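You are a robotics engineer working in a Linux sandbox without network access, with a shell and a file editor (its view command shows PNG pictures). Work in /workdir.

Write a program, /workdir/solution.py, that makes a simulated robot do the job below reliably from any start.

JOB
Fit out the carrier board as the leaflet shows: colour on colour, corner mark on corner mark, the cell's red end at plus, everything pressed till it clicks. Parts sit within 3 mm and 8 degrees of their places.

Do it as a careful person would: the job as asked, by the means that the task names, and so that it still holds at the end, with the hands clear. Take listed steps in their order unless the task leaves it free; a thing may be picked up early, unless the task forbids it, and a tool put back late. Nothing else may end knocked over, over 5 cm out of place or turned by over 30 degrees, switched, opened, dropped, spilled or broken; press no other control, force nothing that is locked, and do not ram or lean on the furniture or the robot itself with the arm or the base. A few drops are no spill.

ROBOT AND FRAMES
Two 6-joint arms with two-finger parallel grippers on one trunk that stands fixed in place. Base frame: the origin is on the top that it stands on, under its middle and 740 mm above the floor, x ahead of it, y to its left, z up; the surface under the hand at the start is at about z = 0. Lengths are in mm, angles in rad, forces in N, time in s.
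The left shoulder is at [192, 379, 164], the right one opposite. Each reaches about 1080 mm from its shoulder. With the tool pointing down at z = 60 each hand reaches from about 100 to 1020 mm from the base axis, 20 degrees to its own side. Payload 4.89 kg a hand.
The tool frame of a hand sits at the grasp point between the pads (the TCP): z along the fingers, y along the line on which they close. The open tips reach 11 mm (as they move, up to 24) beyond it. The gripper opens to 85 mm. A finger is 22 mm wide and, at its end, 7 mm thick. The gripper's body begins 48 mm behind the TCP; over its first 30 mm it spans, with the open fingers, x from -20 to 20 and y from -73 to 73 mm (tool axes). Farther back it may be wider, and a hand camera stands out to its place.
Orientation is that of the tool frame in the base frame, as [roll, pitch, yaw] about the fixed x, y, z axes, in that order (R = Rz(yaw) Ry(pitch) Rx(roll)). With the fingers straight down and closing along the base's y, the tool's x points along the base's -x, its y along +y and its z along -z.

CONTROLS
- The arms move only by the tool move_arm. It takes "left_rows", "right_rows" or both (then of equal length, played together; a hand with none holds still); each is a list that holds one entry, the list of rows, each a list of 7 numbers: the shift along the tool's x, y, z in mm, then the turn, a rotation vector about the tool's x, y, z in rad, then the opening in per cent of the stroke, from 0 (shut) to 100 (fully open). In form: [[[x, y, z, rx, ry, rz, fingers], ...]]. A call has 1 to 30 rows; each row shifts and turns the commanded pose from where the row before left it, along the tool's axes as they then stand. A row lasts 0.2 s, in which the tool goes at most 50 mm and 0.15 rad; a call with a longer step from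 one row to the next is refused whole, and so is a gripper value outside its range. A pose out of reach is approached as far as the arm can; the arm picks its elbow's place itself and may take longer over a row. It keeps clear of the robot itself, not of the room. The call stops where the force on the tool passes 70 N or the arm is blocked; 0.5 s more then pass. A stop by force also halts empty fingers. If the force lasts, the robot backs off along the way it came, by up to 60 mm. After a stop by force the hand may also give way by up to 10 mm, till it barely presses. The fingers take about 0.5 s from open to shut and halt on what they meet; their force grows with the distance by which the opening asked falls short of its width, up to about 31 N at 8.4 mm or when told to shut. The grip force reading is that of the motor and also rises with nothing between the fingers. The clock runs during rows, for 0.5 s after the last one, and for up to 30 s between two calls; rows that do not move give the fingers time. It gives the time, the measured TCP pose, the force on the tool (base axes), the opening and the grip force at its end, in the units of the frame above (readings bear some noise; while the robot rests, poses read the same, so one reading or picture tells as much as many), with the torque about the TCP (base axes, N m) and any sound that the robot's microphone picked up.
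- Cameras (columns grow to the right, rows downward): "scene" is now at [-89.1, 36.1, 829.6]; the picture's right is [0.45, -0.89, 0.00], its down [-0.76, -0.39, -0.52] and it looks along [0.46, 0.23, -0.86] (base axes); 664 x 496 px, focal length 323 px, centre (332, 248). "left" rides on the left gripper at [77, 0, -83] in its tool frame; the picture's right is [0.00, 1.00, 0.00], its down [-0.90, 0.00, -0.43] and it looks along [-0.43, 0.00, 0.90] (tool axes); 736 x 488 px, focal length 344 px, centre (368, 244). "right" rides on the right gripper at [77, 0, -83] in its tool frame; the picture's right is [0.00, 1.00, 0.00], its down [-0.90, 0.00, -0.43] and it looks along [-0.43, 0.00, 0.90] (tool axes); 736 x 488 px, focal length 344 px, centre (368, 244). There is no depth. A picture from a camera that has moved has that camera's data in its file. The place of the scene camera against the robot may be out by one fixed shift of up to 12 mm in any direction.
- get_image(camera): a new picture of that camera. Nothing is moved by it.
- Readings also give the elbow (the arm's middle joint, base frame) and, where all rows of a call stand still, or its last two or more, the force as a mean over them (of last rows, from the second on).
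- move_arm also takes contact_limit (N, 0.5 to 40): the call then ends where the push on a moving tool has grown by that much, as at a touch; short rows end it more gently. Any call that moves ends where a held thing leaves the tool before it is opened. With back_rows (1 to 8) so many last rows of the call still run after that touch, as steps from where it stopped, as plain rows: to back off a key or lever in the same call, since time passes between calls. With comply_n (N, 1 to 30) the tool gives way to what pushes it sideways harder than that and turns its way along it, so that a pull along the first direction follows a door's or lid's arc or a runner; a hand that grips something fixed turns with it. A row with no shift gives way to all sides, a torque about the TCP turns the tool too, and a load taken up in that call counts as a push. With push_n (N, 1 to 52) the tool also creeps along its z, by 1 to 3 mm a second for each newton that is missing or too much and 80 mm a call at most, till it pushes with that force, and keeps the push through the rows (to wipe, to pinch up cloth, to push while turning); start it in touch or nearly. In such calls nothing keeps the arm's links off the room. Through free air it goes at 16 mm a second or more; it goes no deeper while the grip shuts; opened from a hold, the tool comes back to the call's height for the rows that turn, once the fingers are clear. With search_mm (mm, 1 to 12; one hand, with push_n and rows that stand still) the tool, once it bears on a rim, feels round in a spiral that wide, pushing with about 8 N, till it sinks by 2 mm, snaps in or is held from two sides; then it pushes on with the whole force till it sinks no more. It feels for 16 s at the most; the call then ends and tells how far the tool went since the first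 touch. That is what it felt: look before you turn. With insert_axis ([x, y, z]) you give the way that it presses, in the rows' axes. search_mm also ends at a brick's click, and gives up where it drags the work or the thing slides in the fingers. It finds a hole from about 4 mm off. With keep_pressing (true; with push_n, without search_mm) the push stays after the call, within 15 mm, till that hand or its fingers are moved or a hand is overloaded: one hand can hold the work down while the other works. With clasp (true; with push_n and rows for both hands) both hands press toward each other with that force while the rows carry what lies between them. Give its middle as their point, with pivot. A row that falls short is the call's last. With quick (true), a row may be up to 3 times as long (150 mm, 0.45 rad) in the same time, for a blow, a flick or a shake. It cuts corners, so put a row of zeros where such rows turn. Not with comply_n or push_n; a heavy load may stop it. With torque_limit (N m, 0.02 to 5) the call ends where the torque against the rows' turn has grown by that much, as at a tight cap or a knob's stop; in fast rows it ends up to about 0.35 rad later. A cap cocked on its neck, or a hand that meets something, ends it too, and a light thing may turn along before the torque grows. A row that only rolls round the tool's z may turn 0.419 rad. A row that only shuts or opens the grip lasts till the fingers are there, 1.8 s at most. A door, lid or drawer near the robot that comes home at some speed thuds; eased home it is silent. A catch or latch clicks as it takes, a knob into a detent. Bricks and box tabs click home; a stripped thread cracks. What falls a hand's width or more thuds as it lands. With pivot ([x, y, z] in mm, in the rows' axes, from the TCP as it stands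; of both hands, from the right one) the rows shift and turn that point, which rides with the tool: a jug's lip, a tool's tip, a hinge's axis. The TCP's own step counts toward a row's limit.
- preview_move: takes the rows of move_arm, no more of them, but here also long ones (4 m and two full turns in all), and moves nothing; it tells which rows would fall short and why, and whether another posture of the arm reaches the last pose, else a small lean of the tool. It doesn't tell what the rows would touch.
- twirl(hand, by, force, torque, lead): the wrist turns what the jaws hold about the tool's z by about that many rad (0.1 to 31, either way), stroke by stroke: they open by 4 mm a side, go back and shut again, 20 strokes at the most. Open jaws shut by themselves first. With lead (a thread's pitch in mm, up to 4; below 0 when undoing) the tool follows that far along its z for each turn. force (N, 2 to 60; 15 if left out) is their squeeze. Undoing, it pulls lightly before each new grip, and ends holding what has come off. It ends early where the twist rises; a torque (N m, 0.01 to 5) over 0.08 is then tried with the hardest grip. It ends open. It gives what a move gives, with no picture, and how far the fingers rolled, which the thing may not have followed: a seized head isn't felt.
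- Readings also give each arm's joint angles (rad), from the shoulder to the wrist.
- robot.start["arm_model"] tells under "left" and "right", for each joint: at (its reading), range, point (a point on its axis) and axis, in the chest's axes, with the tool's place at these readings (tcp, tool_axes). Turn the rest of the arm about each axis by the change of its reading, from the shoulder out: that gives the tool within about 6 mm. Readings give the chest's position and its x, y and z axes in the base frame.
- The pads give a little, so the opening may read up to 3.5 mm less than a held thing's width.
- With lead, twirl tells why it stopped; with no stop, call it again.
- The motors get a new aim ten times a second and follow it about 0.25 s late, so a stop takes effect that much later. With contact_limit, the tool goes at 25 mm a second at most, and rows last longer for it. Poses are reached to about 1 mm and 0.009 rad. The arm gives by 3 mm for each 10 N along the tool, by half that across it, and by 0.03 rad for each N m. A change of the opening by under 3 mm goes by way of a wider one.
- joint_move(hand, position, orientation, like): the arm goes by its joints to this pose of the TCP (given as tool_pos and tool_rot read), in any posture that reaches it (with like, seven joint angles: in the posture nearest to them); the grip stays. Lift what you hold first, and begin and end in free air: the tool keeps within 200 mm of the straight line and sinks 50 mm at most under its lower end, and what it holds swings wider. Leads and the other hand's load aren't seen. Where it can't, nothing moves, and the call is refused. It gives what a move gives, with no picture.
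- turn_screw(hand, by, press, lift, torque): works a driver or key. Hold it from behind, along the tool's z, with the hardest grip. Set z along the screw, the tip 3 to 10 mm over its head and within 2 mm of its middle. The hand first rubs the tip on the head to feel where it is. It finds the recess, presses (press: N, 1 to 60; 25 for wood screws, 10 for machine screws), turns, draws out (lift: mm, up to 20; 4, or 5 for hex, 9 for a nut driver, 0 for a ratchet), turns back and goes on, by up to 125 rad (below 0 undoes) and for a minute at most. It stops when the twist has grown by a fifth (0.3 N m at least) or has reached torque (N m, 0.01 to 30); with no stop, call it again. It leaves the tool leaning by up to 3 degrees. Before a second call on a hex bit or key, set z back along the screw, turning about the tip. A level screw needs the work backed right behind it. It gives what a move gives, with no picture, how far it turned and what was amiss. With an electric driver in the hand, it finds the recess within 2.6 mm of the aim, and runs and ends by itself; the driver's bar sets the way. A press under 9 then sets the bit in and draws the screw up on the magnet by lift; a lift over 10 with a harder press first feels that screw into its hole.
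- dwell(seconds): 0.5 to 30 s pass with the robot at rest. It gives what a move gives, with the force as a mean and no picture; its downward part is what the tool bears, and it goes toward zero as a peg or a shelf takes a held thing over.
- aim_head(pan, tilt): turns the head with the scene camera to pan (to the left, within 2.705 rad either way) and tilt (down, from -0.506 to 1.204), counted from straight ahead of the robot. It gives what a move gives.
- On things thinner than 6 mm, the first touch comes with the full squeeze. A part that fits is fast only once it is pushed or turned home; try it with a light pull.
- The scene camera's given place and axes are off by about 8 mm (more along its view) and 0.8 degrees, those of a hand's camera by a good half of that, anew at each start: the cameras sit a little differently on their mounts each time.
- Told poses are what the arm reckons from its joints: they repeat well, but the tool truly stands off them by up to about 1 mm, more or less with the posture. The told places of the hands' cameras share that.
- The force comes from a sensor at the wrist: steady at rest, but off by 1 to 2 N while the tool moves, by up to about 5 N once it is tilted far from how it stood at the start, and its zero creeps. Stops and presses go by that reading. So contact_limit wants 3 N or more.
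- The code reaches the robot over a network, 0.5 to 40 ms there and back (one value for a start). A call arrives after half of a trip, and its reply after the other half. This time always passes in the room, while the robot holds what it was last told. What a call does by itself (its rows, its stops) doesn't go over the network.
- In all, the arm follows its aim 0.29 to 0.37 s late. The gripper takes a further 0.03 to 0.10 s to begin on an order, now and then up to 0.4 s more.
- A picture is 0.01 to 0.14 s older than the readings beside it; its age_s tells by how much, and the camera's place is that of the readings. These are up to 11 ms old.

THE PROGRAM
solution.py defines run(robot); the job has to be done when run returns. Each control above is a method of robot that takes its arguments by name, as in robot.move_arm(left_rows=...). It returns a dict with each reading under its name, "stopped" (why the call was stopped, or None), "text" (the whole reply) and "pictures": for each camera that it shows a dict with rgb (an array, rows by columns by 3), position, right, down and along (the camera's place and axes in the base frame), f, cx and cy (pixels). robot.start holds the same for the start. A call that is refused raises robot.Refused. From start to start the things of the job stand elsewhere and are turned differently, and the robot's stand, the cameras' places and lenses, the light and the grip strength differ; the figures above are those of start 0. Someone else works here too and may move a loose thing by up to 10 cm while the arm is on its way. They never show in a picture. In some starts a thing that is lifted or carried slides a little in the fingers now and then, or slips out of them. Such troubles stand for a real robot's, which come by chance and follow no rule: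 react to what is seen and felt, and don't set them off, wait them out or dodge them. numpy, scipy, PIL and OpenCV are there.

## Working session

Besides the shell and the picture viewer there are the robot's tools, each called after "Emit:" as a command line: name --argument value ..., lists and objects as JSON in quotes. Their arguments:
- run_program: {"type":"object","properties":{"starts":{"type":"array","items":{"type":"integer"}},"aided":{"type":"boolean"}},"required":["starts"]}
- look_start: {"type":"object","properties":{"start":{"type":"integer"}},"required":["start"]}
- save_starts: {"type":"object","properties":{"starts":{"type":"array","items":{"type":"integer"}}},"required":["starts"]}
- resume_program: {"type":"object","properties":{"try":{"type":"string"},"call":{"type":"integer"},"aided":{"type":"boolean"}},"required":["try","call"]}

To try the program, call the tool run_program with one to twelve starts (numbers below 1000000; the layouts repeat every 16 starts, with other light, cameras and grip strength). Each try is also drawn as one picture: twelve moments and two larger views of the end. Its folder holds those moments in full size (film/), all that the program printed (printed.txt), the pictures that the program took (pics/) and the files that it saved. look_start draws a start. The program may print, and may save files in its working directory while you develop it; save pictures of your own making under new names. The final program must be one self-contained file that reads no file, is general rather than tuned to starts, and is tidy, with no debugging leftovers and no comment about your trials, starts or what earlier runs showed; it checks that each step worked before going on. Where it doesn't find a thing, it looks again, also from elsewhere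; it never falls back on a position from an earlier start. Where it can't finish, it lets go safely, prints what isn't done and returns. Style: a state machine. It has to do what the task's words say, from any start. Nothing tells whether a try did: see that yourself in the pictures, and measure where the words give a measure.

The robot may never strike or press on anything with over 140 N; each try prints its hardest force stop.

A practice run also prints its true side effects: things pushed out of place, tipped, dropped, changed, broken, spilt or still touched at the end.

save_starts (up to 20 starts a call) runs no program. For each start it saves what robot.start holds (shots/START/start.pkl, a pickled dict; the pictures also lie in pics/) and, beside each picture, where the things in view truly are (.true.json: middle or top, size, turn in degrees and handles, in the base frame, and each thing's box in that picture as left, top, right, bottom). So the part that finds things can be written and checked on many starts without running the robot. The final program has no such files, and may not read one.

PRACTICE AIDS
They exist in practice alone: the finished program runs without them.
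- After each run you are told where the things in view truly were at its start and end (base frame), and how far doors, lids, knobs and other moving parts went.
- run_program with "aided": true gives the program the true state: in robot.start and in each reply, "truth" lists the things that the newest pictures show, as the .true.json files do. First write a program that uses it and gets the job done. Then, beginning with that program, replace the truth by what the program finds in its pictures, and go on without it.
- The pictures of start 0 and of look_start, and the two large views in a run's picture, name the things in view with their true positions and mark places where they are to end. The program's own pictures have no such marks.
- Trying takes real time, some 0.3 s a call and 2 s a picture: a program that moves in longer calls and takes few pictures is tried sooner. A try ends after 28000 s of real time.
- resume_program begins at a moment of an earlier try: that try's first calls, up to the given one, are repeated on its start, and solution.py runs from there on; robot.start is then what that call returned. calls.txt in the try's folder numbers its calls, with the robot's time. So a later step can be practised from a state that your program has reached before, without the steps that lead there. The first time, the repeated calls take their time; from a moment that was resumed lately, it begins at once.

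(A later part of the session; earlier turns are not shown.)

```bash
cd /workdir && cat src/60_job.py
```

```text
# ---------------------------------------------------------------------------------------------
# The job, as a state machine: each state is a method that gives the next one
# ---------------------------------------------------------------------------------------------

ATTEMPTS = 10           # looks at a part, each followed by a try to fit it, before it is given up
PRESSES = 3             # on a part that does not click, before it is taken out and set in anew
SQUEEZE = 5.0           # how much less than a part's width the fingers are asked for while carrying
ENTERED = 3.2           # how far above its resting level a part may stop and yet be in its socket
CARRY_LEVEL = 48.0      # of a carried part's lowest point
MIDDLE, SIDES = [(0, -0.28)], [(-0.33, -0.15), (0.33, -0.15)]       # spots in a hand's picture


class Job:
    def __init__(self, robot):
        self.robot = robot
        self.workspace = Workspace(robot)
        self.table = Table()
        self.planner = Planner(self.workspace, self.table)
        self.waiting = list(STEPS)
        self.arm = self.workspace.arms[0]
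        self.step = self.kind = self.sighting = self.plan = self.last_seen = None
        self.held = None        # the held part in the tool's frame
        self.home = None        # the part's place, as the working hand sees it from close by
        self.attempts, self.presses, self.least = 0, 0, SURE
        self.overview, self.hunt = [], iter(())

    def run(self):
        state = self.find_leaflet
        while state:
            try:
                state = state()
            except (Trouble, self.robot.Refused) as trouble:
                print(f'{state.__name__}: {trouble}')
                state = None if state == self.finish else self.recover if self.step and state != self.recover else self.finish
        for kind, x, y in STEPS:
            if (kind, x, y) not in self.table.fitted:
                print(f'Not done: the {kind.name} is not in its place.')

    # Getting to know the table

    def find_leaflet(self):
        """The leaflet, and the wall behind it, have to be known before an arm swings about."""
        picture = self.robot.start['pictures']['scene']
        for _ in range(4):
            view = self.workspace.view(picture, Lens())
            ground = grid(np.arange(80, 400, 10), np.arange(-600, 600, 10))
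            view.lens.balance = neutral_balance(view.sample(view.project(ground))[view.shows(ground)])
            spots = grid(np.arange(0, 1250, 140), np.arange(-1190, 1200, 140)).reshape(-1, 3)
            in_frame = (abs(view.project(spots) - view.middle) < view.middle).all(1)
            spots = spots[in_frame & (abs(norm(spots) - 800) < 500)]
            score, pose = best_fit(LEAFLET, [view], sweep(LEAFLET, [view], spots, 80, 8, 0.2), SLIDING, (6, 4, 2))
            if score > 0.32:
                self.table.leaflet = pose
                self.workspace.furnish(pose)
                return self.find_board
            for arm in self.workspace.arms:
                east, north, _ = arm.pose.p - arm.shoulder
                inward = min(1.2, 0.35 - arm.sign * np.arctan2(north, east))
                place = arm.shoulder + (330 * np.cos(inward), -330 * np.sin(inward) * arm.sign, 240)
                arm.slide(arm.pose.shifted(Z * (place[2] - arm.pose.p[2])), 40)
                arm.slide(Pose(Posture(arm, place[None], -Z[None]).rotations(np.zeros(1))[0], place), 40)
            picture = self.robot.get_image(camera='scene')['pictures']['scene']
        raise Trouble('the leaflet is not to be seen')

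    def cells(self, half_width, depth, spacing):
        """Points that cover the free table in front of the leaflet."""
        cells = self.table.leaflet(grid(np.arange(-half_width, half_width + 1, spacing),
                                        np.arange(-depth, depth - 640, spacing), 8).reshape(-1, 3))
        feet = np.vstack([MAST[:1]] + [arm.pedestal[:1] for arm in self.workspace.arms])
        clear = (norm(cells[:, None] - feet[:, :3]) - feet[:, 3]).min(1)
        return cells[(clear > 25) & (self.workspace.furniture.distance(cells) > 8)]

    def cover(self, cells, distance, enough):
        """Take pictures from above, one by one, till no more than enough of the cells are unseen."""
        while len(cells) > enough:
            options = []
            for target, arm in itertools.product(cells[::len(cells) // 14 + 1], self.workspace.arms):
                for cost, pose in self.workspace.viewpoints(arm, target, distance, MIDDLE)[::2]:
                    camera = pose @ CAMERA_IN_TOOL
                    right, down, depth = camera.local(cells).T
                    seen = (abs(right) < 0.95 * depth) & (abs(down / depth + 0.28) < 0.37) & (depth < 1.15 * distance)
                    seen &= ~behind_balls(camera.p, cells, np.vstack([MAST, arm.posture([pose]).links()[0][0]]))
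                    options.append((seen.sum() / (4 + cost), arm, pose, target))
            if not options:
                return
            _, arm, pose, target = max(options, key=lambda option: option[0])
            cells = cells[norm(cells - target) > 1]
            try:
                view = self.workspace.look_from(arm, [(0, pose)], target)
            except Trouble:
                continue
            whole = view.shows(cells[:, None] + grid([-22, 22], [-22, 22]).reshape(-1, 3)).all(1)
            sight = cells - view.camera.p
            cells = cells[~(whole & (norm(sight[:, :2]) < -1.25 * sight[:, 2]))]
            yield view, target

    def find_board(self):
        """Look the table over from above, and find the board in those pictures."""
        shape = self.table.board_shape
        for half_width, depth, distance in ((620, 600, 370), (800, 720, 450)):
            cells = self.cells(half_width, depth, 35)
            self.overview += self.cover(cells, distance, len(cells) // 16)
            views = [view for view, _ in self.overview]
            green = np.max([likeness(view.sample(view.project(cells + Z * 10)[None], 3)[0], shape.paint[0])
                            * view.shows(cells) for view in views], 0)
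            amount = (norm(cells[:, None] - cells) < 110) @ green
            spot = cells[amount.argmax()] * (1, 1, 0)
            near = cells[norm(cells - spot) < 150]
            views = sorted(views, key=lambda view: -view.shows(near).sum())[:1]
            guesses = [pose for _, pose in search(shape, views, spot, 90, upright_rotations(shape), 3)]
            score, pose = best_fit(shape, views, guesses, slack((30, 30, 6), (0.01, 0.01, 0.2)), (9, 5, 3, 2))
            if score > 0.25:
                self.table.board = Pose.flat(*pose.p[:2], BOARD_TOP, pose.yaw)
                return self.learn_cameras
        raise Trouble('the board is not to be seen')

    def learn_cameras(self):
        """Show the board to each hand's camera from all round, to learn how that camera sits."""
        table = self.table
        for arm in self.workspace.arms:
            views = []
            for distance in (260, 190, 260, 190):
                options = [(0.3 * cost + 4 * max([pose.R[:, 1] @ view.camera.R[:, 0] for view in views], default=0), pose)
                           for cost, pose in self.workspace.viewpoints(arm, table.board.p, distance, SIDES)]
                views.append(self.workspace.look_from(arm, options, table.board.p))
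            table.board = calibrate(table.board_shape, views, table.board)
            if agreement(table.board_shape, table.board, views) < 0.3:
                raise Trouble(f"the {arm.side} camera's pictures of the board do not agree")
        return self.map_table

    def map_table(self):
        """With the cameras known, place the leaflet, the trays and the parts in the first pictures."""
        table, views = self.table, [view for view, _ in self.overview]
        table.leaflet = refine(LEAFLET, table.leaflet, views, slack((12, 12, 1e-3), (1e-5, 1e-5, 0.02)), (18, 9, 5, 3))
        self.workspace.furnish(table.leaflet)
        for side in (-1, 1):
            guesses = search(TRAY, views, table.leaflet((side * 340, -300, 0)), 200, upright_rotations(TRAY), 4)
            _, tray = best_fit(TRAY, views, [pose for _, pose in guesses], SLIDING, (14, 7, 4, 2))
            if max(Outline(TRAY, tray, view).support(tray) for view in views) > 0.45:
                table.trays.append(tray)
        for view, target in self.overview:
            table.scan(view, target, 420)
        return self.next_step

    # Finding a part

    def next_step(self):
        self.step = self.waiting.pop(0) if self.waiting else None
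        if self.step is None:
            return self.finish
        self.kind, self.attempts, self.planner.tried, self.last_seen = self.step[0], 0, [], None
        self.hunt, self.least = self.further_views(), SURE
        self.listen_anew()
        return self.find_part

    def further_views(self):
        """Look for the part near where it was, then ever wider. Yields the score that is now worth a close look."""
        if self.last_seen is not None:
            cells = self.cells(800, 780, 25)
            for view, target in self.cover(cells[norm(cells - self.last_seen) < 125], 280, 2):
                self.table.scan(view, target, 300)
                yield SURE
                self.table.scan(view, self.last_seen, 150, [self.kind], tumbled=True)
                yield SURE
            yield 0.75 * SURE
        for distance, tumbled in ((360, False), (300, True)):
            for view, target in self.cover(self.cells(700, 720, 35), distance, 6):
                self.table.scan(view, target, 400, [self.kind] if tumbled else None, tumbled)
                yield SURE
            yield 0.6 * SURE

    def find_part(self):
        """Choose the likeliest sighting of the part; without one, look again."""
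        if self.attempts >= ATTEMPTS:
            print(f'The {self.kind.name} is given up.')
            return self.next_step
        sightings = [each for each in self.table.sightings if each.kind is self.kind and each.score > self.least]
        if sightings:
            self.sighting = max(sightings, key=lambda sighting: sighting.score)
            return self.inspect
        self.least = next(self.hunt, None)
        if self.least is None:
            print(f'The {self.kind.name} is not to be found.')
            return self.next_step
        return self.find_part

    def close_views(self, target):
        """Two close pictures of a spot from different directions."""
        options = {arm: self.workspace.viewpoints(arm, target, 175, SIDES) for arm in self.workspace.arms}
        self.arm = min(options, key=lambda arm: min([cost for cost, _ in options[arm]], default=np.inf)
                       + abs(norm((target - arm.shoulder)[:2]) - 480) / 150)
        first = self.workspace.look_from(self.arm, options[self.arm], target)
        sight = unit(first.camera.p - target)
        rated = [(cost + 10 * max(0, 0.55 - norm(unit(pose(CAMERA_IN_TOOL.p) - target) - sight)), pose)
                 for cost, pose in self.workspace.viewpoints(self.arm, target, 175, SIDES)]
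        return [first, self.workspace.look_from(self.arm, rated, target)]

    def inspect(self):
        """Measure the part and what lies about it from close by."""
        table, centre = self.table, self.sighting.centre
        believed = self.sighting.score > 1.25 * SURE
        table.sightings = [sighting for sighting in table.sightings if sighting is not self.sighting]
        views = self.close_views(centre)
        self.sighting = identify(self.kind, views, table.on_floor(centre), 16)
        if self.sighting.score < SURE or not table.is_loose(self.sighting):
            self.attempts += 0.2
            if believed and (self.last_seen is None or norm(self.last_seen - centre) < 25):
                self.last_seen, self.hunt, self.least = centre, self.further_views(), SURE
            return self.find_part
        self.attempts += 1
        self.last_seen = centre = self.sighting.centre
        if self.in_socket(self.sighting.pose) and self.presses < PRESSES:
            return self.judge(self.sighting.pose)
        table.forget(centre, 50)
        for view in views:
            table.scan(view, centre, 76)
        table.forget(centre, 0.5 * min(self.kind.shape.high[:2] - self.kind.shape.low[:2]) + 5)
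        table.sightings = [sighting for sighting in table.sightings
                           if self.kind.shape.distance(self.sighting.pose.local(sighting.centre)) > 4] + [self.sighting]
        table.trays = [refine(TRAY, tray, views, slack((3, 3, 1e-3), (1e-5, 1e-5, 0.01)),
                              use=lambda points: norm(points - centre) < 120) for tray in table.trays]
        return self.choose_grasp

    # Moving a part

    def choose_grasp(self):
        self.plan = self.planner.direct(self.sighting, self.step, self.arm) or self.planner.roundabout(self.sighting)
        if self.plan is None:
            raise Trouble(f'the fingers cannot get at the {self.kind.name}')
        self.arm = self.plan.arm
        return self.pick

    def pick(self):
        """Hover, see that the part is still there, go down gently and close the fingers."""
        arm, plan, shape = self.arm, self.plan, self.kind.shape
        tool = plan.pick @ plan.grasp.hand
        way = approach(tool)
        arm.opening = plan.opening
        self.planner.tried.append(tool)
        if self.workspace.travel(arm, tool.shifted(way * 45)):
            raise Trouble('the hand did not get above the part')
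        view = self.workspace.look(arm)
        if view.shows(self.sighting.centre[None], 30)[0]:
            part = refine(shape, plan.pick, [view], slack((2, 2, 0.1), (1e-3, 1e-3, 0.02)), (5, 3, 2))
            score = Outline(shape, part, view).support(part)
            if score < 0.33 - 0.03 * self.attempts:
                self.planner.tried.pop()
                return self.find_part
            tool = part @ plan.grasp.hand
        if arm.slide(tool.shifted(way * 22), 12, rest=1) or arm.slide(tool, 2.5, contact_limit=5):
            raise Trouble('the fingers did not get down beside the part')
        arm.grip(plan.grasp.width - SQUEEZE)
        if abs(arm.width - plan.grasp.width) > 1.6:
            gripped = arm.width
            arm.grip(plan.opening)
            raise Trouble(f'the fingers closed to {gripped:.1f} mm on a part of {plan.grasp.width:.0f} mm')
        self.held = plan.grasp.hand.inverse.shifted((tool.p - arm.pose.p) @ tool.R * (1, 0, 1))
        arm.load = self.held(list(itertools.product(*zip(shape.low, shape.high))))
        self.table.forget(self.sighting.centre, 3)
        self.listen_anew()
        return self.carry

    def holding(self):
        return self.held is not None and abs(self.arm.width - self.plan.grasp.width) < 2.5

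    def raised(self, tool):
        """The tool pose above this one at which the held part clears everything on the table."""
        return tool.shifted(Z * max(0, CARRY_LEVEL - tool(self.arm.load)[:, 2].min()))

    def carry(self):
        """Lift the part and take it, low and slowly, to above its goal."""
        arm, plan = self.arm, self.plan
        goal = self.table.board @ plan.goal if plan.direct else plan.goal
        for _ in range(3):
            stopped = (arm.slide(self.raised(arm.pose), 8)
                       or self.workspace.travel(arm, self.raised(goal @ self.held.inverse), 22))
            if stopped:
                arm.grip(arm.opening)
            if not self.holding():
                return self.slipped
            if not stopped:
                return self.align if plan.direct else self.put_down
        raise Trouble(f'carrying was stopped: {stopped}')

    def slipped(self):
        """The part has left the fingers: look for it below them."""
        print(f'The {self.kind.name} slipped out of the fingers.')
        part = self.arm.pose @ self.held
        self.let_go()
        return self.look_for_it_near(part)

    def look_for_it_near(self, part):
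        centre = part(self.kind.shape.centre)
        self.last_seen = self.table.on_floor(centre)
        self.table.sightings.append(Sighting(self.kind, part.shifted(self.last_seen + Z * 8 - centre), 1))
        return self.find_part

    def let_go(self, rise=45):
        """Open the fingers a little and draw them up."""
        arm = self.arm
        arm.grip(self.plan.grasp.width + 6)
        self.held, arm.load = None, np.zeros((0, 3))
        arm.slide(arm.pose.shifted(approach(arm.pose) * rise), 12, rest=2)

    def put_down(self):
        """Lower the held part till it touches, and leave it there."""
        arm = self.arm
        lowest = arm.pose(self.held(self.kind.shape.points))[:, 2].min()
        drop = lowest - self.table.floor_at(arm.pose(self.held.p))
        if arm.slide(arm.pose.shifted(-Z * drop), 2, contact_limit=4):
            arm.slide(arm.pose.shifted(Z), 2)
        part = arm.pose @ self.held
        self.let_go()
        return self.look_for_it_near(part)

    # Fitting a part

    def see_board(self, view):
        """The board as this hand sees it near the part's place, or None if it is no longer there."""
        table, site = self.table, self.table.board((*self.step[1:], 0))
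        score, board = locate_board(table.board_shape, table.board, view, slack((8, 8, 0.1), (0.002, 0.002, 0.04)),
                                    lambda points: norm(points - site) < 130)
        if score < (0.25 if norm(board((*self.step[1:], 0)) - site) < 3 else 0.42):
            return None
        table.board = Pose.flat(*board.p[:2], BOARD_TOP, board.yaw)
        return table.board.shifted(board((*self.step[1:], 0)) - table.board((*self.step[1:], 0)))

    def find_board_again(self):
        """The board has been moved: look for it from higher up."""
        table, shape, around = self.table, self.table.board_shape, self.table.board.p
        self.attempts += 1
        for distance in (280, 380):
            view = self.workspace.look_from(self.arm, self.workspace.viewpoints(self.arm, around, distance, MIDDLE), around)
            for _, guess in search(shape, [view], around * (1, 1, 0), 130, upright_rotations(shape), 2):
                score, board = locate_board(shape, guess, view, slack((20, 20, 0.1), (0.002, 0.002, 0.1)))
                if score > 0.42 and self.attempts < ATTEMPTS:
                    table.board = Pose.flat(*board.p[:2], BOARD_TOP, board.yaw)
                    return self.carry if self.holding() else self.look_for_it_near(self.place(table.board))
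        raise Trouble('the board is not where it was')

    def place(self, board):
        return board @ Pose.flat(*self.step[1:], self.kind.seat)

    def align(self):
        """See the held part, which may have slid or swung in the fingers, and the board in one picture."""
        arm, shape = self.arm, self.kind.shape
        view = self.workspace.look(arm)
        swings = () if shape.axis is Z else (-0.25, 0.25, -0.5, 0.5)
        freedom, fits = slack((2, 0.1, 0.1), (0.005, 0.02 if swings else 0.003, 0.003), arm.pose.R), []
        for slid, swung in [(slid, 0) for slid in (0, -3, 3, -6, 6)] + [(0, swung) for swung in swings]:
            guess = self.held.turned(turn(Y * swung), self.held(Z * self.kind.hold)).shifted(X * slid)
            part = refine(shape, arm.pose @ guess, [view], freedom)
            fits.append((Outline(shape, part, view).support(part) - 0.015 * abs(slid) - 0.15 * (swung != 0), part))
        score, part = max(fits, key=lambda fit: fit[0])
        self.held = arm.pose.inverse @ part
        view.hide(part(shape.points))
        board = self.see_board(view)
        if board is None:
            return self.find_board_again
        self.home = board @ self.plan.goal
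        return self.insert

    def insert(self):
        """Set the held part into its socket. A round one, or one that lands on the rim, feels its way in."""
        arm, kind = self.arm, self.kind
        resting = (self.home @ self.held.inverse).shifted(Z * (kind.rest - kind.seat))
        above = resting.shifted(Z * (kind.entry - kind.rest + 4))
        self.planner.tried.append(resting)
        if not arm.can_follow([above, resting]) or arm.follow([above.shifted(Z * 5), above], rest=1):
            raise Trouble(f'the {arm.side} arm does not get down to the socket')
        arm.slide(resting, 1.5, contact_limit=4)
        if self.holding() and (kind.shape.axis is Z or arm.pose.p[2] > resting.p[2] + ENTERED):
            arm.grip(0)
            arm.press(min(kind.push, 15), search_mm=3)
        if not self.holding():
            return self.slipped
        short = arm.pose.p[2] - resting.p[2]
        if short > ENTERED and not arm.clicked:
            raise Trouble(f'the {kind.name} does not enter its socket')
        self.let_go()
        return self.check_seat

    def check_seat(self):
        """Look how the part sits in its socket."""
        kind, view = self.kind, self.workspace.look(self.arm)
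        board = self.see_board(view)
        if board is None:
            return self.find_board_again
        home = self.place(board)
        guesses = [home] + [home @ Pose(turn(X * rock), Z * (kind.rest - kind.seat))
                            for rock in ((0, -0.3, 0.3, -0.55, 0.55) if kind.spread else (0,))]
        freedom = slack((0.15, 0.3, 1), (0.1, 0.05, 0.01), board.R)
        fits = [refine(kind.shape, guess, [view], freedom, (5, 3, 2)) for guess in guesses]
        score, part = max(((Outline(kind.shape, fit, view).support(fit), fit) for fit in fits), key=lambda fit: fit[0])
        return self.judge(part) if score > SURE and self.in_socket(part) else self.look_for_it_near(home)

    def in_socket(self, part):
        home = self.place(self.table.board)
        return any(pose.R[:, 0] @ home.R[:, 0] > 0.95 and pose.tilt < 0.75 and norm((pose.p - home.p)[:2]) < 4.5
                   for pose in alike(self.kind.shape, part))

    def listen_anew(self):
        self.presses = 0
        for arm in self.workspace.arms:
            arm.clicked = False

    def judge(self, part):
        """A part in its socket is home if it is seen to be down and has clicked, or no press moves it further."""
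        rise = part.p[2] - BOARD_TOP - self.kind.seat
        clicked = any(arm.clicked for arm in self.workspace.arms)
        if rise < 2.5 and (clicked or self.presses == PRESSES) or clicked and self.presses > 1:
            self.table.mark_fitted(self.step)
            return self.next_step
        self.sighting = Sighting(self.kind, part, 1)
        return self.press if self.presses < PRESSES else self.look_for_it_near(part)

    def press(self):
        """Press the part home with the fingertips, harder each time; a module's raised end is first drawn level."""
        kind, part, home = self.kind, self.sighting.pose, self.place(self.table.board)
        self.table.forget(home.p, 25)
        self.arm, tool = self.planner.thumb(self.step, self.arm)
        arm = self.arm
        end = (0, np.sign(part.R[2, 1]) * min(kind.shape.high[1], 14) if kind.spread else 0, kind.deck)
        raised = home.local(part(end)) - end if kind.spread else Z * (kind.rest - kind.seat)
        touch = tool.shifted(home.R @ raised)
        arm.opening = kind.spread
        if self.workspace.travel(arm, touch.shifted(Z * 8), 14):
            raise Trouble('the hand did not get above the part')
        level = tool.shifted(home.R @ (raised[0], 0, min(raised[2], kind.rest - kind.seat - 1)))
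        arm.follow(arm.line(arm.pose, touch, 2) + arm.line(touch, level, 1.5), contact_limit=12)
        arm.press(kind.push + 8 * self.presses, comply_n=2)
        self.presses += 1
        arm.slide(arm.pose.shifted(Z * 16), 10)
        arm.opening = 50
        arm.slide(tool.shifted(Z * 45), 12, rest=2)
        return self.check_seat

    # When something has gone wrong, and at the end

    def recover(self):
        """Set whatever is held aside, or else lift the hand; then start the part anew."""
        arm, plan = self.arm, self.plan
        self.attempts += 0.5
        if self.holding():
            goal = self.planner.aside(arm, Sighting(self.kind, arm.pose @ self.held, 1), plan.grasp) if plan.direct else None
            plan.goal, plan.direct = goal, False
            return self.carry if goal else self.put_down
        self.held, arm.load = None, np.zeros((0, 3))
        arm.slide(arm.pose.shifted(approach(arm.pose) * max(0, 80 - arm.pose.p[2])), 10)
        return self.find_part

    def finish(self):
        """Take both hands well clear of the work."""
        if self.table.board is not None:
            for arm in self.workspace.arms:
                self.workspace.park(arm, np.array([[*self.table.board.p, 120]]))


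def run(robot):
    Job(robot).run()
```

```bash
cd /workdir && cat src/50_table.py
```

```text
# ---------------------------------------------------------------------------------------------
# What is known about the table
# ---------------------------------------------------------------------------------------------

SURE = 0.4      # the agreement from which a sighting is believed


@dataclass(eq=False)
class Sighting:
    kind: Kind
    pose: Pose
    score: float

    @property
    def centre(self):
        return self.pose(self.kind.shape.centre)


def peaks(values, plane, least):
    """The points of a grid at which the values peak, the highest first."""
    tops = (values >= cv2.dilate(values, np.ones((13, 13), np.uint8))) & (values > least)
    return plane[tops][np.argsort(-values[tops])]


class Table:
    """Where the leaflet, the board, the trays and the loose parts were last seen."""

    def __init__(self):
        self.leaflet = None
        self.board = None
        self.trays = []
        self.sightings = []
        self.fitted = []
        self.board_shape = board_shape(self.fitted)

    def mark_fitted(self, step):
        self.fitted.append(step)
        self.board_shape = board_shape(self.fitted)

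    def wanted(self):
        return list(dict.fromkeys(step[0] for step in STEPS if step not in self.fitted))

    def over_board(self, points, margin=0):
        return (abs(self.board.local(points))[..., :2] < self.board_shape.high[:2] + margin).all(-1)

    def floor_at(self, point):
        if self.over_board(point):
            return BOARD_TOP
        in_tray = any((abs(tray.local(point))[:2] < TRAY.high[:2]).all() for tray in self.trays)
        return TRAY_FLOOR if in_tray else 0.0

    def on_floor(self, point):
        return np.array([point[0], point[1], self.floor_at(point)])

    def surroundings(self, point, radius=90, apart=None):
        """Everything solid near a point, as one Solid; without the sighting apart."""
        prisms = [EASEL.placed(self.leaflet)]
        if self.over_board(point, radius):
            prisms += self.board_shape.placed(self.board)
        for tray in self.trays:
            prisms += TRAY.placed(tray)
        for sighting in self.sightings:
            if sighting is not apart and sighting.score > 0.8 * SURE:
                prisms += sighting.kind.shape.placed(sighting.pose)
        near = [prism for prism in prisms if (prism.normals @ point - prism.offsets).max() < radius]
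        return Solid([box(0, 0, 5000, 5000, -50, 0, 'grey'), *near])

    def open_ground(self, view, points):
        """Which points a view shows that are neither under the board nor behind the leaflet or the wall."""
        eye = view.camera.p
        screens = Solid([prism.placed(self.leaflet) for prism in (EASEL, *WALLS)]
                        + [box(0, 0, 290, 186, 0, BOARD_TOP, 'resist').placed(self.board)])
        return view.shows(points) & (screens.cast(eye, points)[0] > norm(points - eye))

    def blots(self, view):
        """Spots on the board that do not show the paint that belongs there."""
        local = grid(np.arange(-138, 139, 2.0), np.arange(-86, 87, 2.0), 8)
        plane, eye = self.board(local), self.board.local(view.camera.p)
        paints = np.array([self.board_shape.cast(eye, row)[1] for row in local])
        colours, odd = view.sample(view.project(plane), 1.0), np.zeros(paints.shape)
        for paint in np.unique(self.board_shape.paint):
            odd[paints == paint] = 1 - likeness(colours[paints == paint], paint)
        return peaks(cv2.GaussianBlur(odd * view.shows(plane), (0, 0), 2), plane, 0.4)[:12]

    def specks(self, view, around, radius):
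        """Spots near a point that stand out from the plain ground about them."""
        span = np.arange(-radius, radius + 1, 2.0)
        plane = grid(around[0] + span, around[1] + span, 10)
        colours = view.sample(view.project(plane), 1.0)
        ground = cv2.medianBlur(np.clip(colours, 0, 255).astype(np.uint8), 41).astype(np.float32)
        sight = plane - view.camera.p
        usable = self.open_ground(view, plane) & (norm(sight[..., :2]) < -1.4 * sight[..., 2])
        odd = cv2.GaussianBlur(norm(colours - ground) / (norm(ground) + 30) * usable, (0, 0), 1.8)
        return peaks(odd * usable, plane, 0.07)[:45]

    def scan(self, view, around, radius, kinds=None, tumbled=False):
        """Note the loose parts that a view shows near a point."""
        span = np.linspace(-1, 1, 21)
        blots = [blot for blot in self.blots(view) if norm(blot - around) < radius] if tumbled else []
        for speck in [*self.specks(view, around, radius), *blots]:
            for kind in kinds or self.wanted():
                shape = kind.shape
                colours = view.sample(view.project(speck + grid(span, span) * shape.radius))
                if likeness(colours, shape.paint[0]).mean() < (0.01 if tumbled else 0.08):
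                    continue
                rotations = all_rotations(shape) if tumbled else upright_rotations(shape)
                hits = search(shape, [view], self.on_floor(speck), 0.6 * shape.radius + 7, rotations, 2)
                if hits[0][0] > 0.6:
                    score, pose = best_fit(shape, [view], [pose for _, pose in hits], RESTING, (3, 2))
                    self.note(Sighting(kind, pose, score))

    def is_loose(self, sighting):
        """Whether a sighting can be of a loose part: not sunk in the board, nor one that is fitted already."""
        centre = self.board.local(sighting.centre)
        twins = [norm(centre[:2] - (x, y)) for kind, x, y in self.fitted if kind is sighting.kind]
        return min(twins, default=np.inf) > 14 and not (centre[2] < 1 and self.over_board(sighting.centre, -3))

    def note(self, new):
        """Keep a sighting, unless a better one explains the same spot."""
        def rivals(old):
            gap = norm((old.centre - new.centre)[:2])
            return gap < max(old.kind.shape.radius, new.kind.shape.radius) * 0.6

        if new.score > 0.5 * SURE and self.is_loose(new):
            same = [old for old in self.sightings if old.kind is new.kind and rivals(old)]
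            if all(old.score < new.score for old in same):
                self.sightings = [old for old in self.sightings if old not in same] + [new]

    def forget(self, point, radius):
        self.sightings = [old for old in self.sightings if norm((old.centre - point)[:2]) > radius]


def identify(kind, views, around, reach):
    """Find how a part lies near a point, from two or more close views."""
    shape = kind.shape
    guesses = [pose for view in views[:2] for _, pose in search(shape, [view], around, reach, upright_rotations(shape), 3)]
    score, pose = best_fit(shape, views, guesses, FREE)
    if score < 1.3 * SURE or pose.tilt > 0.15:
        guesses = [pose for view in views[:2] for _, pose in search(shape, [view], around, reach, all_rotations(shape), 8)]
        score, pose = best_fit(shape, views, [pose, *guesses], FREE, (9, 6, 3, 2))
    if pose.tilt < 0.2:
        level = pose.turned(swing(pose.R[:, 2], Z), pose(shape.centre))
        level_score, level = best_fit(shape, views, [level], UPRIGHT, (3, 2))
        if pose.tilt < 0.05 or level_score > 0.96 * score:
            score, pose = level_score, level
    return Sighting(kind, pose, score)


def landmarks(shape, board, view, half=22, reach=24):
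    """Match a drawing of each part's place with a view. Gives those places on the board, and their pixels."""
    eye, span = board.local(view.camera.p), np.arange(-half - reach, half + reach + 1)
    places, pixels = [], []
    for _, x, y in STEPS:
        plane = grid(x + span, y + span)
        inner = plane[reach:-reach, reach:-reach]
        if view.shows(board(inner)).mean() > 0.7:
            drawn = cv2.GaussianBlur(PAINT_RGB[shape.cast(eye, inner)[1]], (0, 0), 0.8)
            seen = view.project(board(plane))
            _, score, _, (column, row) = cv2.minMaxLoc(cv2.matchTemplate(view.sample(seen), drawn, cv2.TM_CCOEFF_NORMED))
            if score > 0.5:
                places.append((x, y, 0))
                pixels.append(seen[row + half, column + half])
    return np.reshape(places, (-1, 3)), np.reshape(pixels, (-1, 2))


def locate_board(shape, board, view, freedom, use=None):
    """The board as one view shows it, from a guess that may be 20 mm out: its outline's support, and its pose."""
    def fit(guess):
        pose = refine(shape, guess, [view], freedom, (8, 4, 2), use)
        return Outline(shape, pose, view).support(pose), pose

    def moved(step):
        return board.turned(turn(step[3:]), board.p).shifted(step[:3])

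    def misses(step):
        return np.append(view.project(moved(step)(places)) - pixels, freedom @ step)

    first = fit(board)
    if first[0] > 0.62:
        return first
    (places, pixels), step = landmarks(shape, board, view), np.zeros(6)
    for loss in ('soft_l1', 'cauchy'):
        step = least_squares(misses, step, loss=loss, f_scale=2, x_scale='jac').x
    return max(first, fit(moved(step)), key=lambda found: found[0])


def calibrate(shape, views, board):
    """Learn a hand camera's mount and colour balance from views of the board. Gives the board's pose."""
    lens = views[0].lens
    corners = grid([-130, 130], [-80, 80]).reshape(-1, 3)

    def unpack(values):
        return Pose(turn(values[3:6]), values[:3]), Pose.flat(*values[6:8], BOARD_TOP, values[8])

    def misses(values):
        mount, place = unpack(values)
        return np.ravel([(view.told @ mount)(points) - place(corners) for view, points in zip(views, seen)])

    for _ in range(2):
        seen = [view.camera.local(locate_board(shape, board, view, slack(10, 0.02))[1](corners)) for view in views]
        start = np.concatenate([lens.mount.p, rotvec(lens.mount.R), board.p[:2], [board.yaw]])
        lens.mount, board = unpack(least_squares(misses, start, loss='cauchy', x_scale='jac').x)
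    marks = board([prism.top.mean(0) for prism in shape.prisms if len(prism.top) == 3])
    colours = np.vstack([view.sample(view.project(marks)[None], 0.3)[0][view.shows(marks)] for view in views])
    lens.balance = neutral_balance(colours / lens.balance)
    return board


# ---------------------------------------------------------------------------------------------
# Grasps
# ---------------------------------------------------------------------------------------------

@dataclass
class Grasp:
    hand: Pose      # the tool in the part's frame
    width: float
    lean: float     # of the tool from the part's upright, about the line on which the fingers close
    cost: float


@dataclass
class Plan:
    arm: Arm
    grasp: Grasp
    pick: Pose      # the part as it lies
    opening: float  # of the fingers on their way to it
    goal: Pose      # the part as it is let go: on the board in the board's frame, else in the robot's
    direct: bool    # whether it goes on the board, or is only set down to be taken anew
    cost: float


@functools.lru_cache(maxsize=None)
def grasps(kind):
    """Ways to hold a part, the best first."""
    shape, found = kind.shape, []
    size = np.round(2 * shape.high)
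    for quarter in (0,) if shape.axis is Z else (0, 2) if shape.axis is X else range(4):
        length, width = size[quarter % 2], size[1 - quarter % 2]
        offsets = [offset for offset in (0, 4, -4, 7.5, -7.5, 13, -13, 20, -20)
                   if abs(offset) <= (8 if shape.axis is Z else length / 2 + 3)]
        leans = np.radians([0, 12, -12, 22, -22, 40, -40, 65, -65, 90, -90, 115, -115])
        for lean, offset, depth in itertools.product(leans, offsets, kind.depths):
            rotation = turn(Z * quarter * PI / 2) @ DOWN @ turn(Y * lean)
            hand = Pose(rotation, Z * kind.hold - rotation @ (offset, 0, finger_reach(width) - depth))
            cost = 3 * abs(lean) + 0.2 * abs(offset) + 0.5 * (kind.depths[0] - depth)
            found.append(Grasp(hand, width, lean, cost))
    return sorted(found, key=lambda grasp: grasp.cost)


def alike(shape, pose):
    """The poses that a shape cannot be told apart in."""
    axis, centre = pose.R @ (Z if shape.axis is None else shape.axis), pose(shape.centre)
    level = np.cross(Z, axis)
    if shape.axis is not None and norm(level) > 0.02:
        spin = np.arctan2(np.cross(pose.R[:, 1], level) @ axis, pose.R[:, 1] @ level)
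        pose = pose.turned(turn(axis * spin), centre)
    return [pose.turned(turn(axis * spin), centre) for spin in shape.spins]


def finger_room(solid, tool, width, opening):
    """The least gap between the fingers and the things about, as they close."""
    points = hand_shape(width, opening).points
    return solid.distance(tool(points[points[:, 2] > finger_reach(width) - 46])).min()


def approach(tool):
    """The direction from which the fingers come: from above, along their pads."""
    return unit(Z - tool.R[:, 1] * tool.R[2, 1])


class Planner:
    """Chooses the arm and the grasp for a part, and where to let go of it."""

    def __init__(self, workspace, table):
        self.workspace, self.table = workspace, table
        self.tried = []     # the tool poses in which the present part has been taken or set in so far

    def staleness(self, tool):
        """A cost for being like what has been tried before."""
        cost = 0
        for old in self.tried:
            gap, angle = norm(tool.p - old.p), norm(rotvec(old.R.T @ tool.R))
            cost += 2 * (gap < 12 and abs(tool.R[:, 1] @ old.R[:, 1]) > 0.85)
            cost += 3 * np.exp(-(gap / 8) ** 2 - (angle / 0.2) ** 2)
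        return cost

    def stances(self, arm, parts, grasp, solid, gaps, least):
        """For those poses of a part at which the arm can hold it so: (cost, wrist roll, pose, opening)."""
        parts = [part for part in parts if (part.R @ grasp.hand.R)[2, 2] < -0.33 and abs((part.R @ grasp.hand.R)[2, 1]) < 0.72]
        if not parts:
            return []
        tools = [part @ grasp.hand for part in parts]
        room = np.minimum(*(self.workspace.clearance(arm, [tool.shifted(approach(tool) * rise) for tool in tools],
                                                     -9, grasp.width + 2 * gaps[0]) for rise in (0, 50)))
        found = []
        for part, tool, spare, roll in zip(parts, tools, room, arm.rolls(tools)):
            if spare > 0:
                fits = [(min(finger_room(solid, tool, grasp.width, grasp.width + 2 * gap), gap - 1), gap) for gap in gaps]
                fit, gap = max(fits)
                if fit > least:
                    cost = (1.5 * max(0, 2.5 - fit) + max(0, 25 - spare) / 12 + 2 * norm(tool.R[:2, 2])
                            + 2 * max(0, abs(roll) - 2.6) + self.staleness(tool))
                    found.append((cost, roll, part, grasp.width + 2 * gap))
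        return found

    def picks(self, arm, sighting, grasp, solid):
        return self.stances(arm, alike(sighting.kind.shape, sighting.pose), grasp, solid, (4, 2.2), 0.3)

    def direct(self, sighting, step, near_arm):
        """The best plan that takes a part from where it lies to its place on the board, or None."""
        kind, x, y = step
        board, best = self.table.board, None
        site = board @ Pose.flat(x, y, kind.rest - 0.5)
        here = self.table.surroundings(sighting.centre, apart=sighting)
        there = self.table.surroundings(site.p, apart=sighting)
        for grasp, arm in itertools.product(grasps(kind), self.workspace.arms):
            if grasp.cost > (best.cost if best else 5):
                break
            if abs(grasp.lean) > 0.5:
                continue
            picks = self.picks(arm, sighting, grasp, here)
            seats = self.stances(arm, alike(kind.shape, site), grasp, there, (3.5,), 0) if picks else []
            for (pick_cost, pick_roll, part, opening), (seat_cost, seat_roll, seat, _) in itertools.product(picks, seats):
                cost = grasp.cost + pick_cost + 0.3 * seat_cost + 0.15 * abs(pick_roll - seat_roll) + (arm is not near_arm)
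                if best is None or cost < best.cost:
                    best = Plan(arm, grasp, part, opening, Pose(board.R.T @ seat.R, (x, y, kind.seat)), True, cost)
        return best

    def free_spot(self, arm, sighting):
        """A clear piece of ground near a part that this arm reaches, and if it can be, the other one too."""
        table = self.table
        spots = table.leaflet(grid(np.arange(-500, 501, 20), np.arange(-560, -150, 20)).reshape(-1, 3))
        robot = np.vstack([MAST[:1]] + [each.pedestal[:1] for each in self.workspace.arms])
        room = np.minimum(table.surroundings(spots.mean(0), 1000).distance(spots + Z * 60),
                          (norm(spots[:, None] - robot[:, :3]) - robot[:, 3]).min(1) - 60)
        standing = Solid([prism for prism in table.surroundings(spots.mean(0), 1000, sighting).prisms
                          if max(prism.top[:, 2].max(), prism.bottom[:, 2].max()) > TRAY_FLOOR + 1])
        room = np.minimum(room, standing.distance(spots + Z * 6))
        strain = [np.maximum(0, abs(norm((spots - each.shoulder)[:, :2]) - 560) - 230)
                  for each in (arm, self.workspace.other(arm))]
        cost = 40 * np.maximum(0, 55 - room) + 20 * strain[0] + 5 * strain[1] + norm(spots - sighting.centre)
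        return table.on_floor(spots[cost.argmin()])

    def set_down(self, arm, kind, grasp, spot, solid):
        """Stances in which to leave a held part at a spot, as nearly upright as the hand allows."""
        for tilt in np.linspace(0, grasp.lean, 7):
            rotation = turn(grasp.hand.R[:, 1] * -tilt)
            low = Z * (kind.shape.points @ rotation[2]).min() + rotation @ kind.shape.centre * (1, 1, 0)
            parts = [Pose.flat(*spot + Z * 0.5, step * PI / 6) @ Pose(rotation, -low) for step in range(12)]
            found = self.stances(arm, parts, grasp, solid, (3.5,), 0.3)
            if found:
                return [(cost + 12 * max(0, abs(tilt) - 0.2), roll, part) for cost, roll, part, _ in found]
        return []

    def aside(self, arm, held, grasp):
        """A pose on free ground in which to leave a held part, or None."""
        spot = self.free_spot(arm, held)
        rests = self.set_down(arm, held.kind, grasp, spot, self.table.surroundings(spot))
        return min(rests, key=lambda rest: rest[0])[2] if rests else None

    def roundabout(self, sighting):
        """The best plan that only moves a part to free ground, and rights it as far as it can, or None."""
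        kind, best = sighting.kind, None
        here = self.table.surroundings(sighting.centre, apart=sighting)
        for arm in self.workspace.arms:
            spot = self.free_spot(arm, sighting)
            there = self.table.surroundings(spot, apart=sighting)
            for grasp in grasps(kind):
                base = grasp.cost - 3 * abs(grasp.lean)
                if best and base > best.cost:
                    continue
                picks = [pick for pick in self.picks(arm, sighting, grasp, here) if not best or base + pick[0] < best.cost]
                rests = self.set_down(arm, kind, grasp, spot, there) if picks else []
                for (pick_cost, pick_roll, part, opening), (rest_cost, rest_roll, rest) in itertools.product(picks, rests):
                    cost = base + pick_cost + rest_cost + 0.15 * abs(pick_roll - rest_roll)
                    if best is None or cost < best.cost:
                        best = Plan(arm, grasp, part, opening, rest, False, cost)
        return best

    def thumb(self, step, near_arm):
        """An arm and a tool pose with the fingertips on top of a part that is home."""
        kind, x, y = step
        top = self.table.board @ Pose.flat(x, y, kind.seat + kind.deck)
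        tops = [top @ Pose.flat(0, 0, 0, yaw) for yaw in np.arange(0, 8, 4 if kind.spread else 1) * PI / 4]
        solid, options = self.table.surroundings(top.p), []
        for lean, arm in itertools.product(np.radians([0, 6, -6, 12, -12, 22, -22]), self.workspace.arms):
            rotation = DOWN @ turn(Z * PI / 2) @ turn(Y * lean)
            hand = Pose(rotation, -rotation @ (-11 * np.sign(lean), 0, finger_reach(kind.spread)))
            for cost, roll, part, _ in self.stances(arm, tops, Grasp(hand, kind.spread, lean, 0), solid, (1.5,), -1):
                cost += 0.5 * abs(roll - arm.rolls([arm.pose])[0]) + 2 * (arm is not near_arm) + 60 * abs(lean)
                options.append((cost, arm, part @ hand))
        if not options:
            raise Trouble(f'no hand can press on the {kind.name}')
        return min(options, key=lambda option: option[0])[1:]
```

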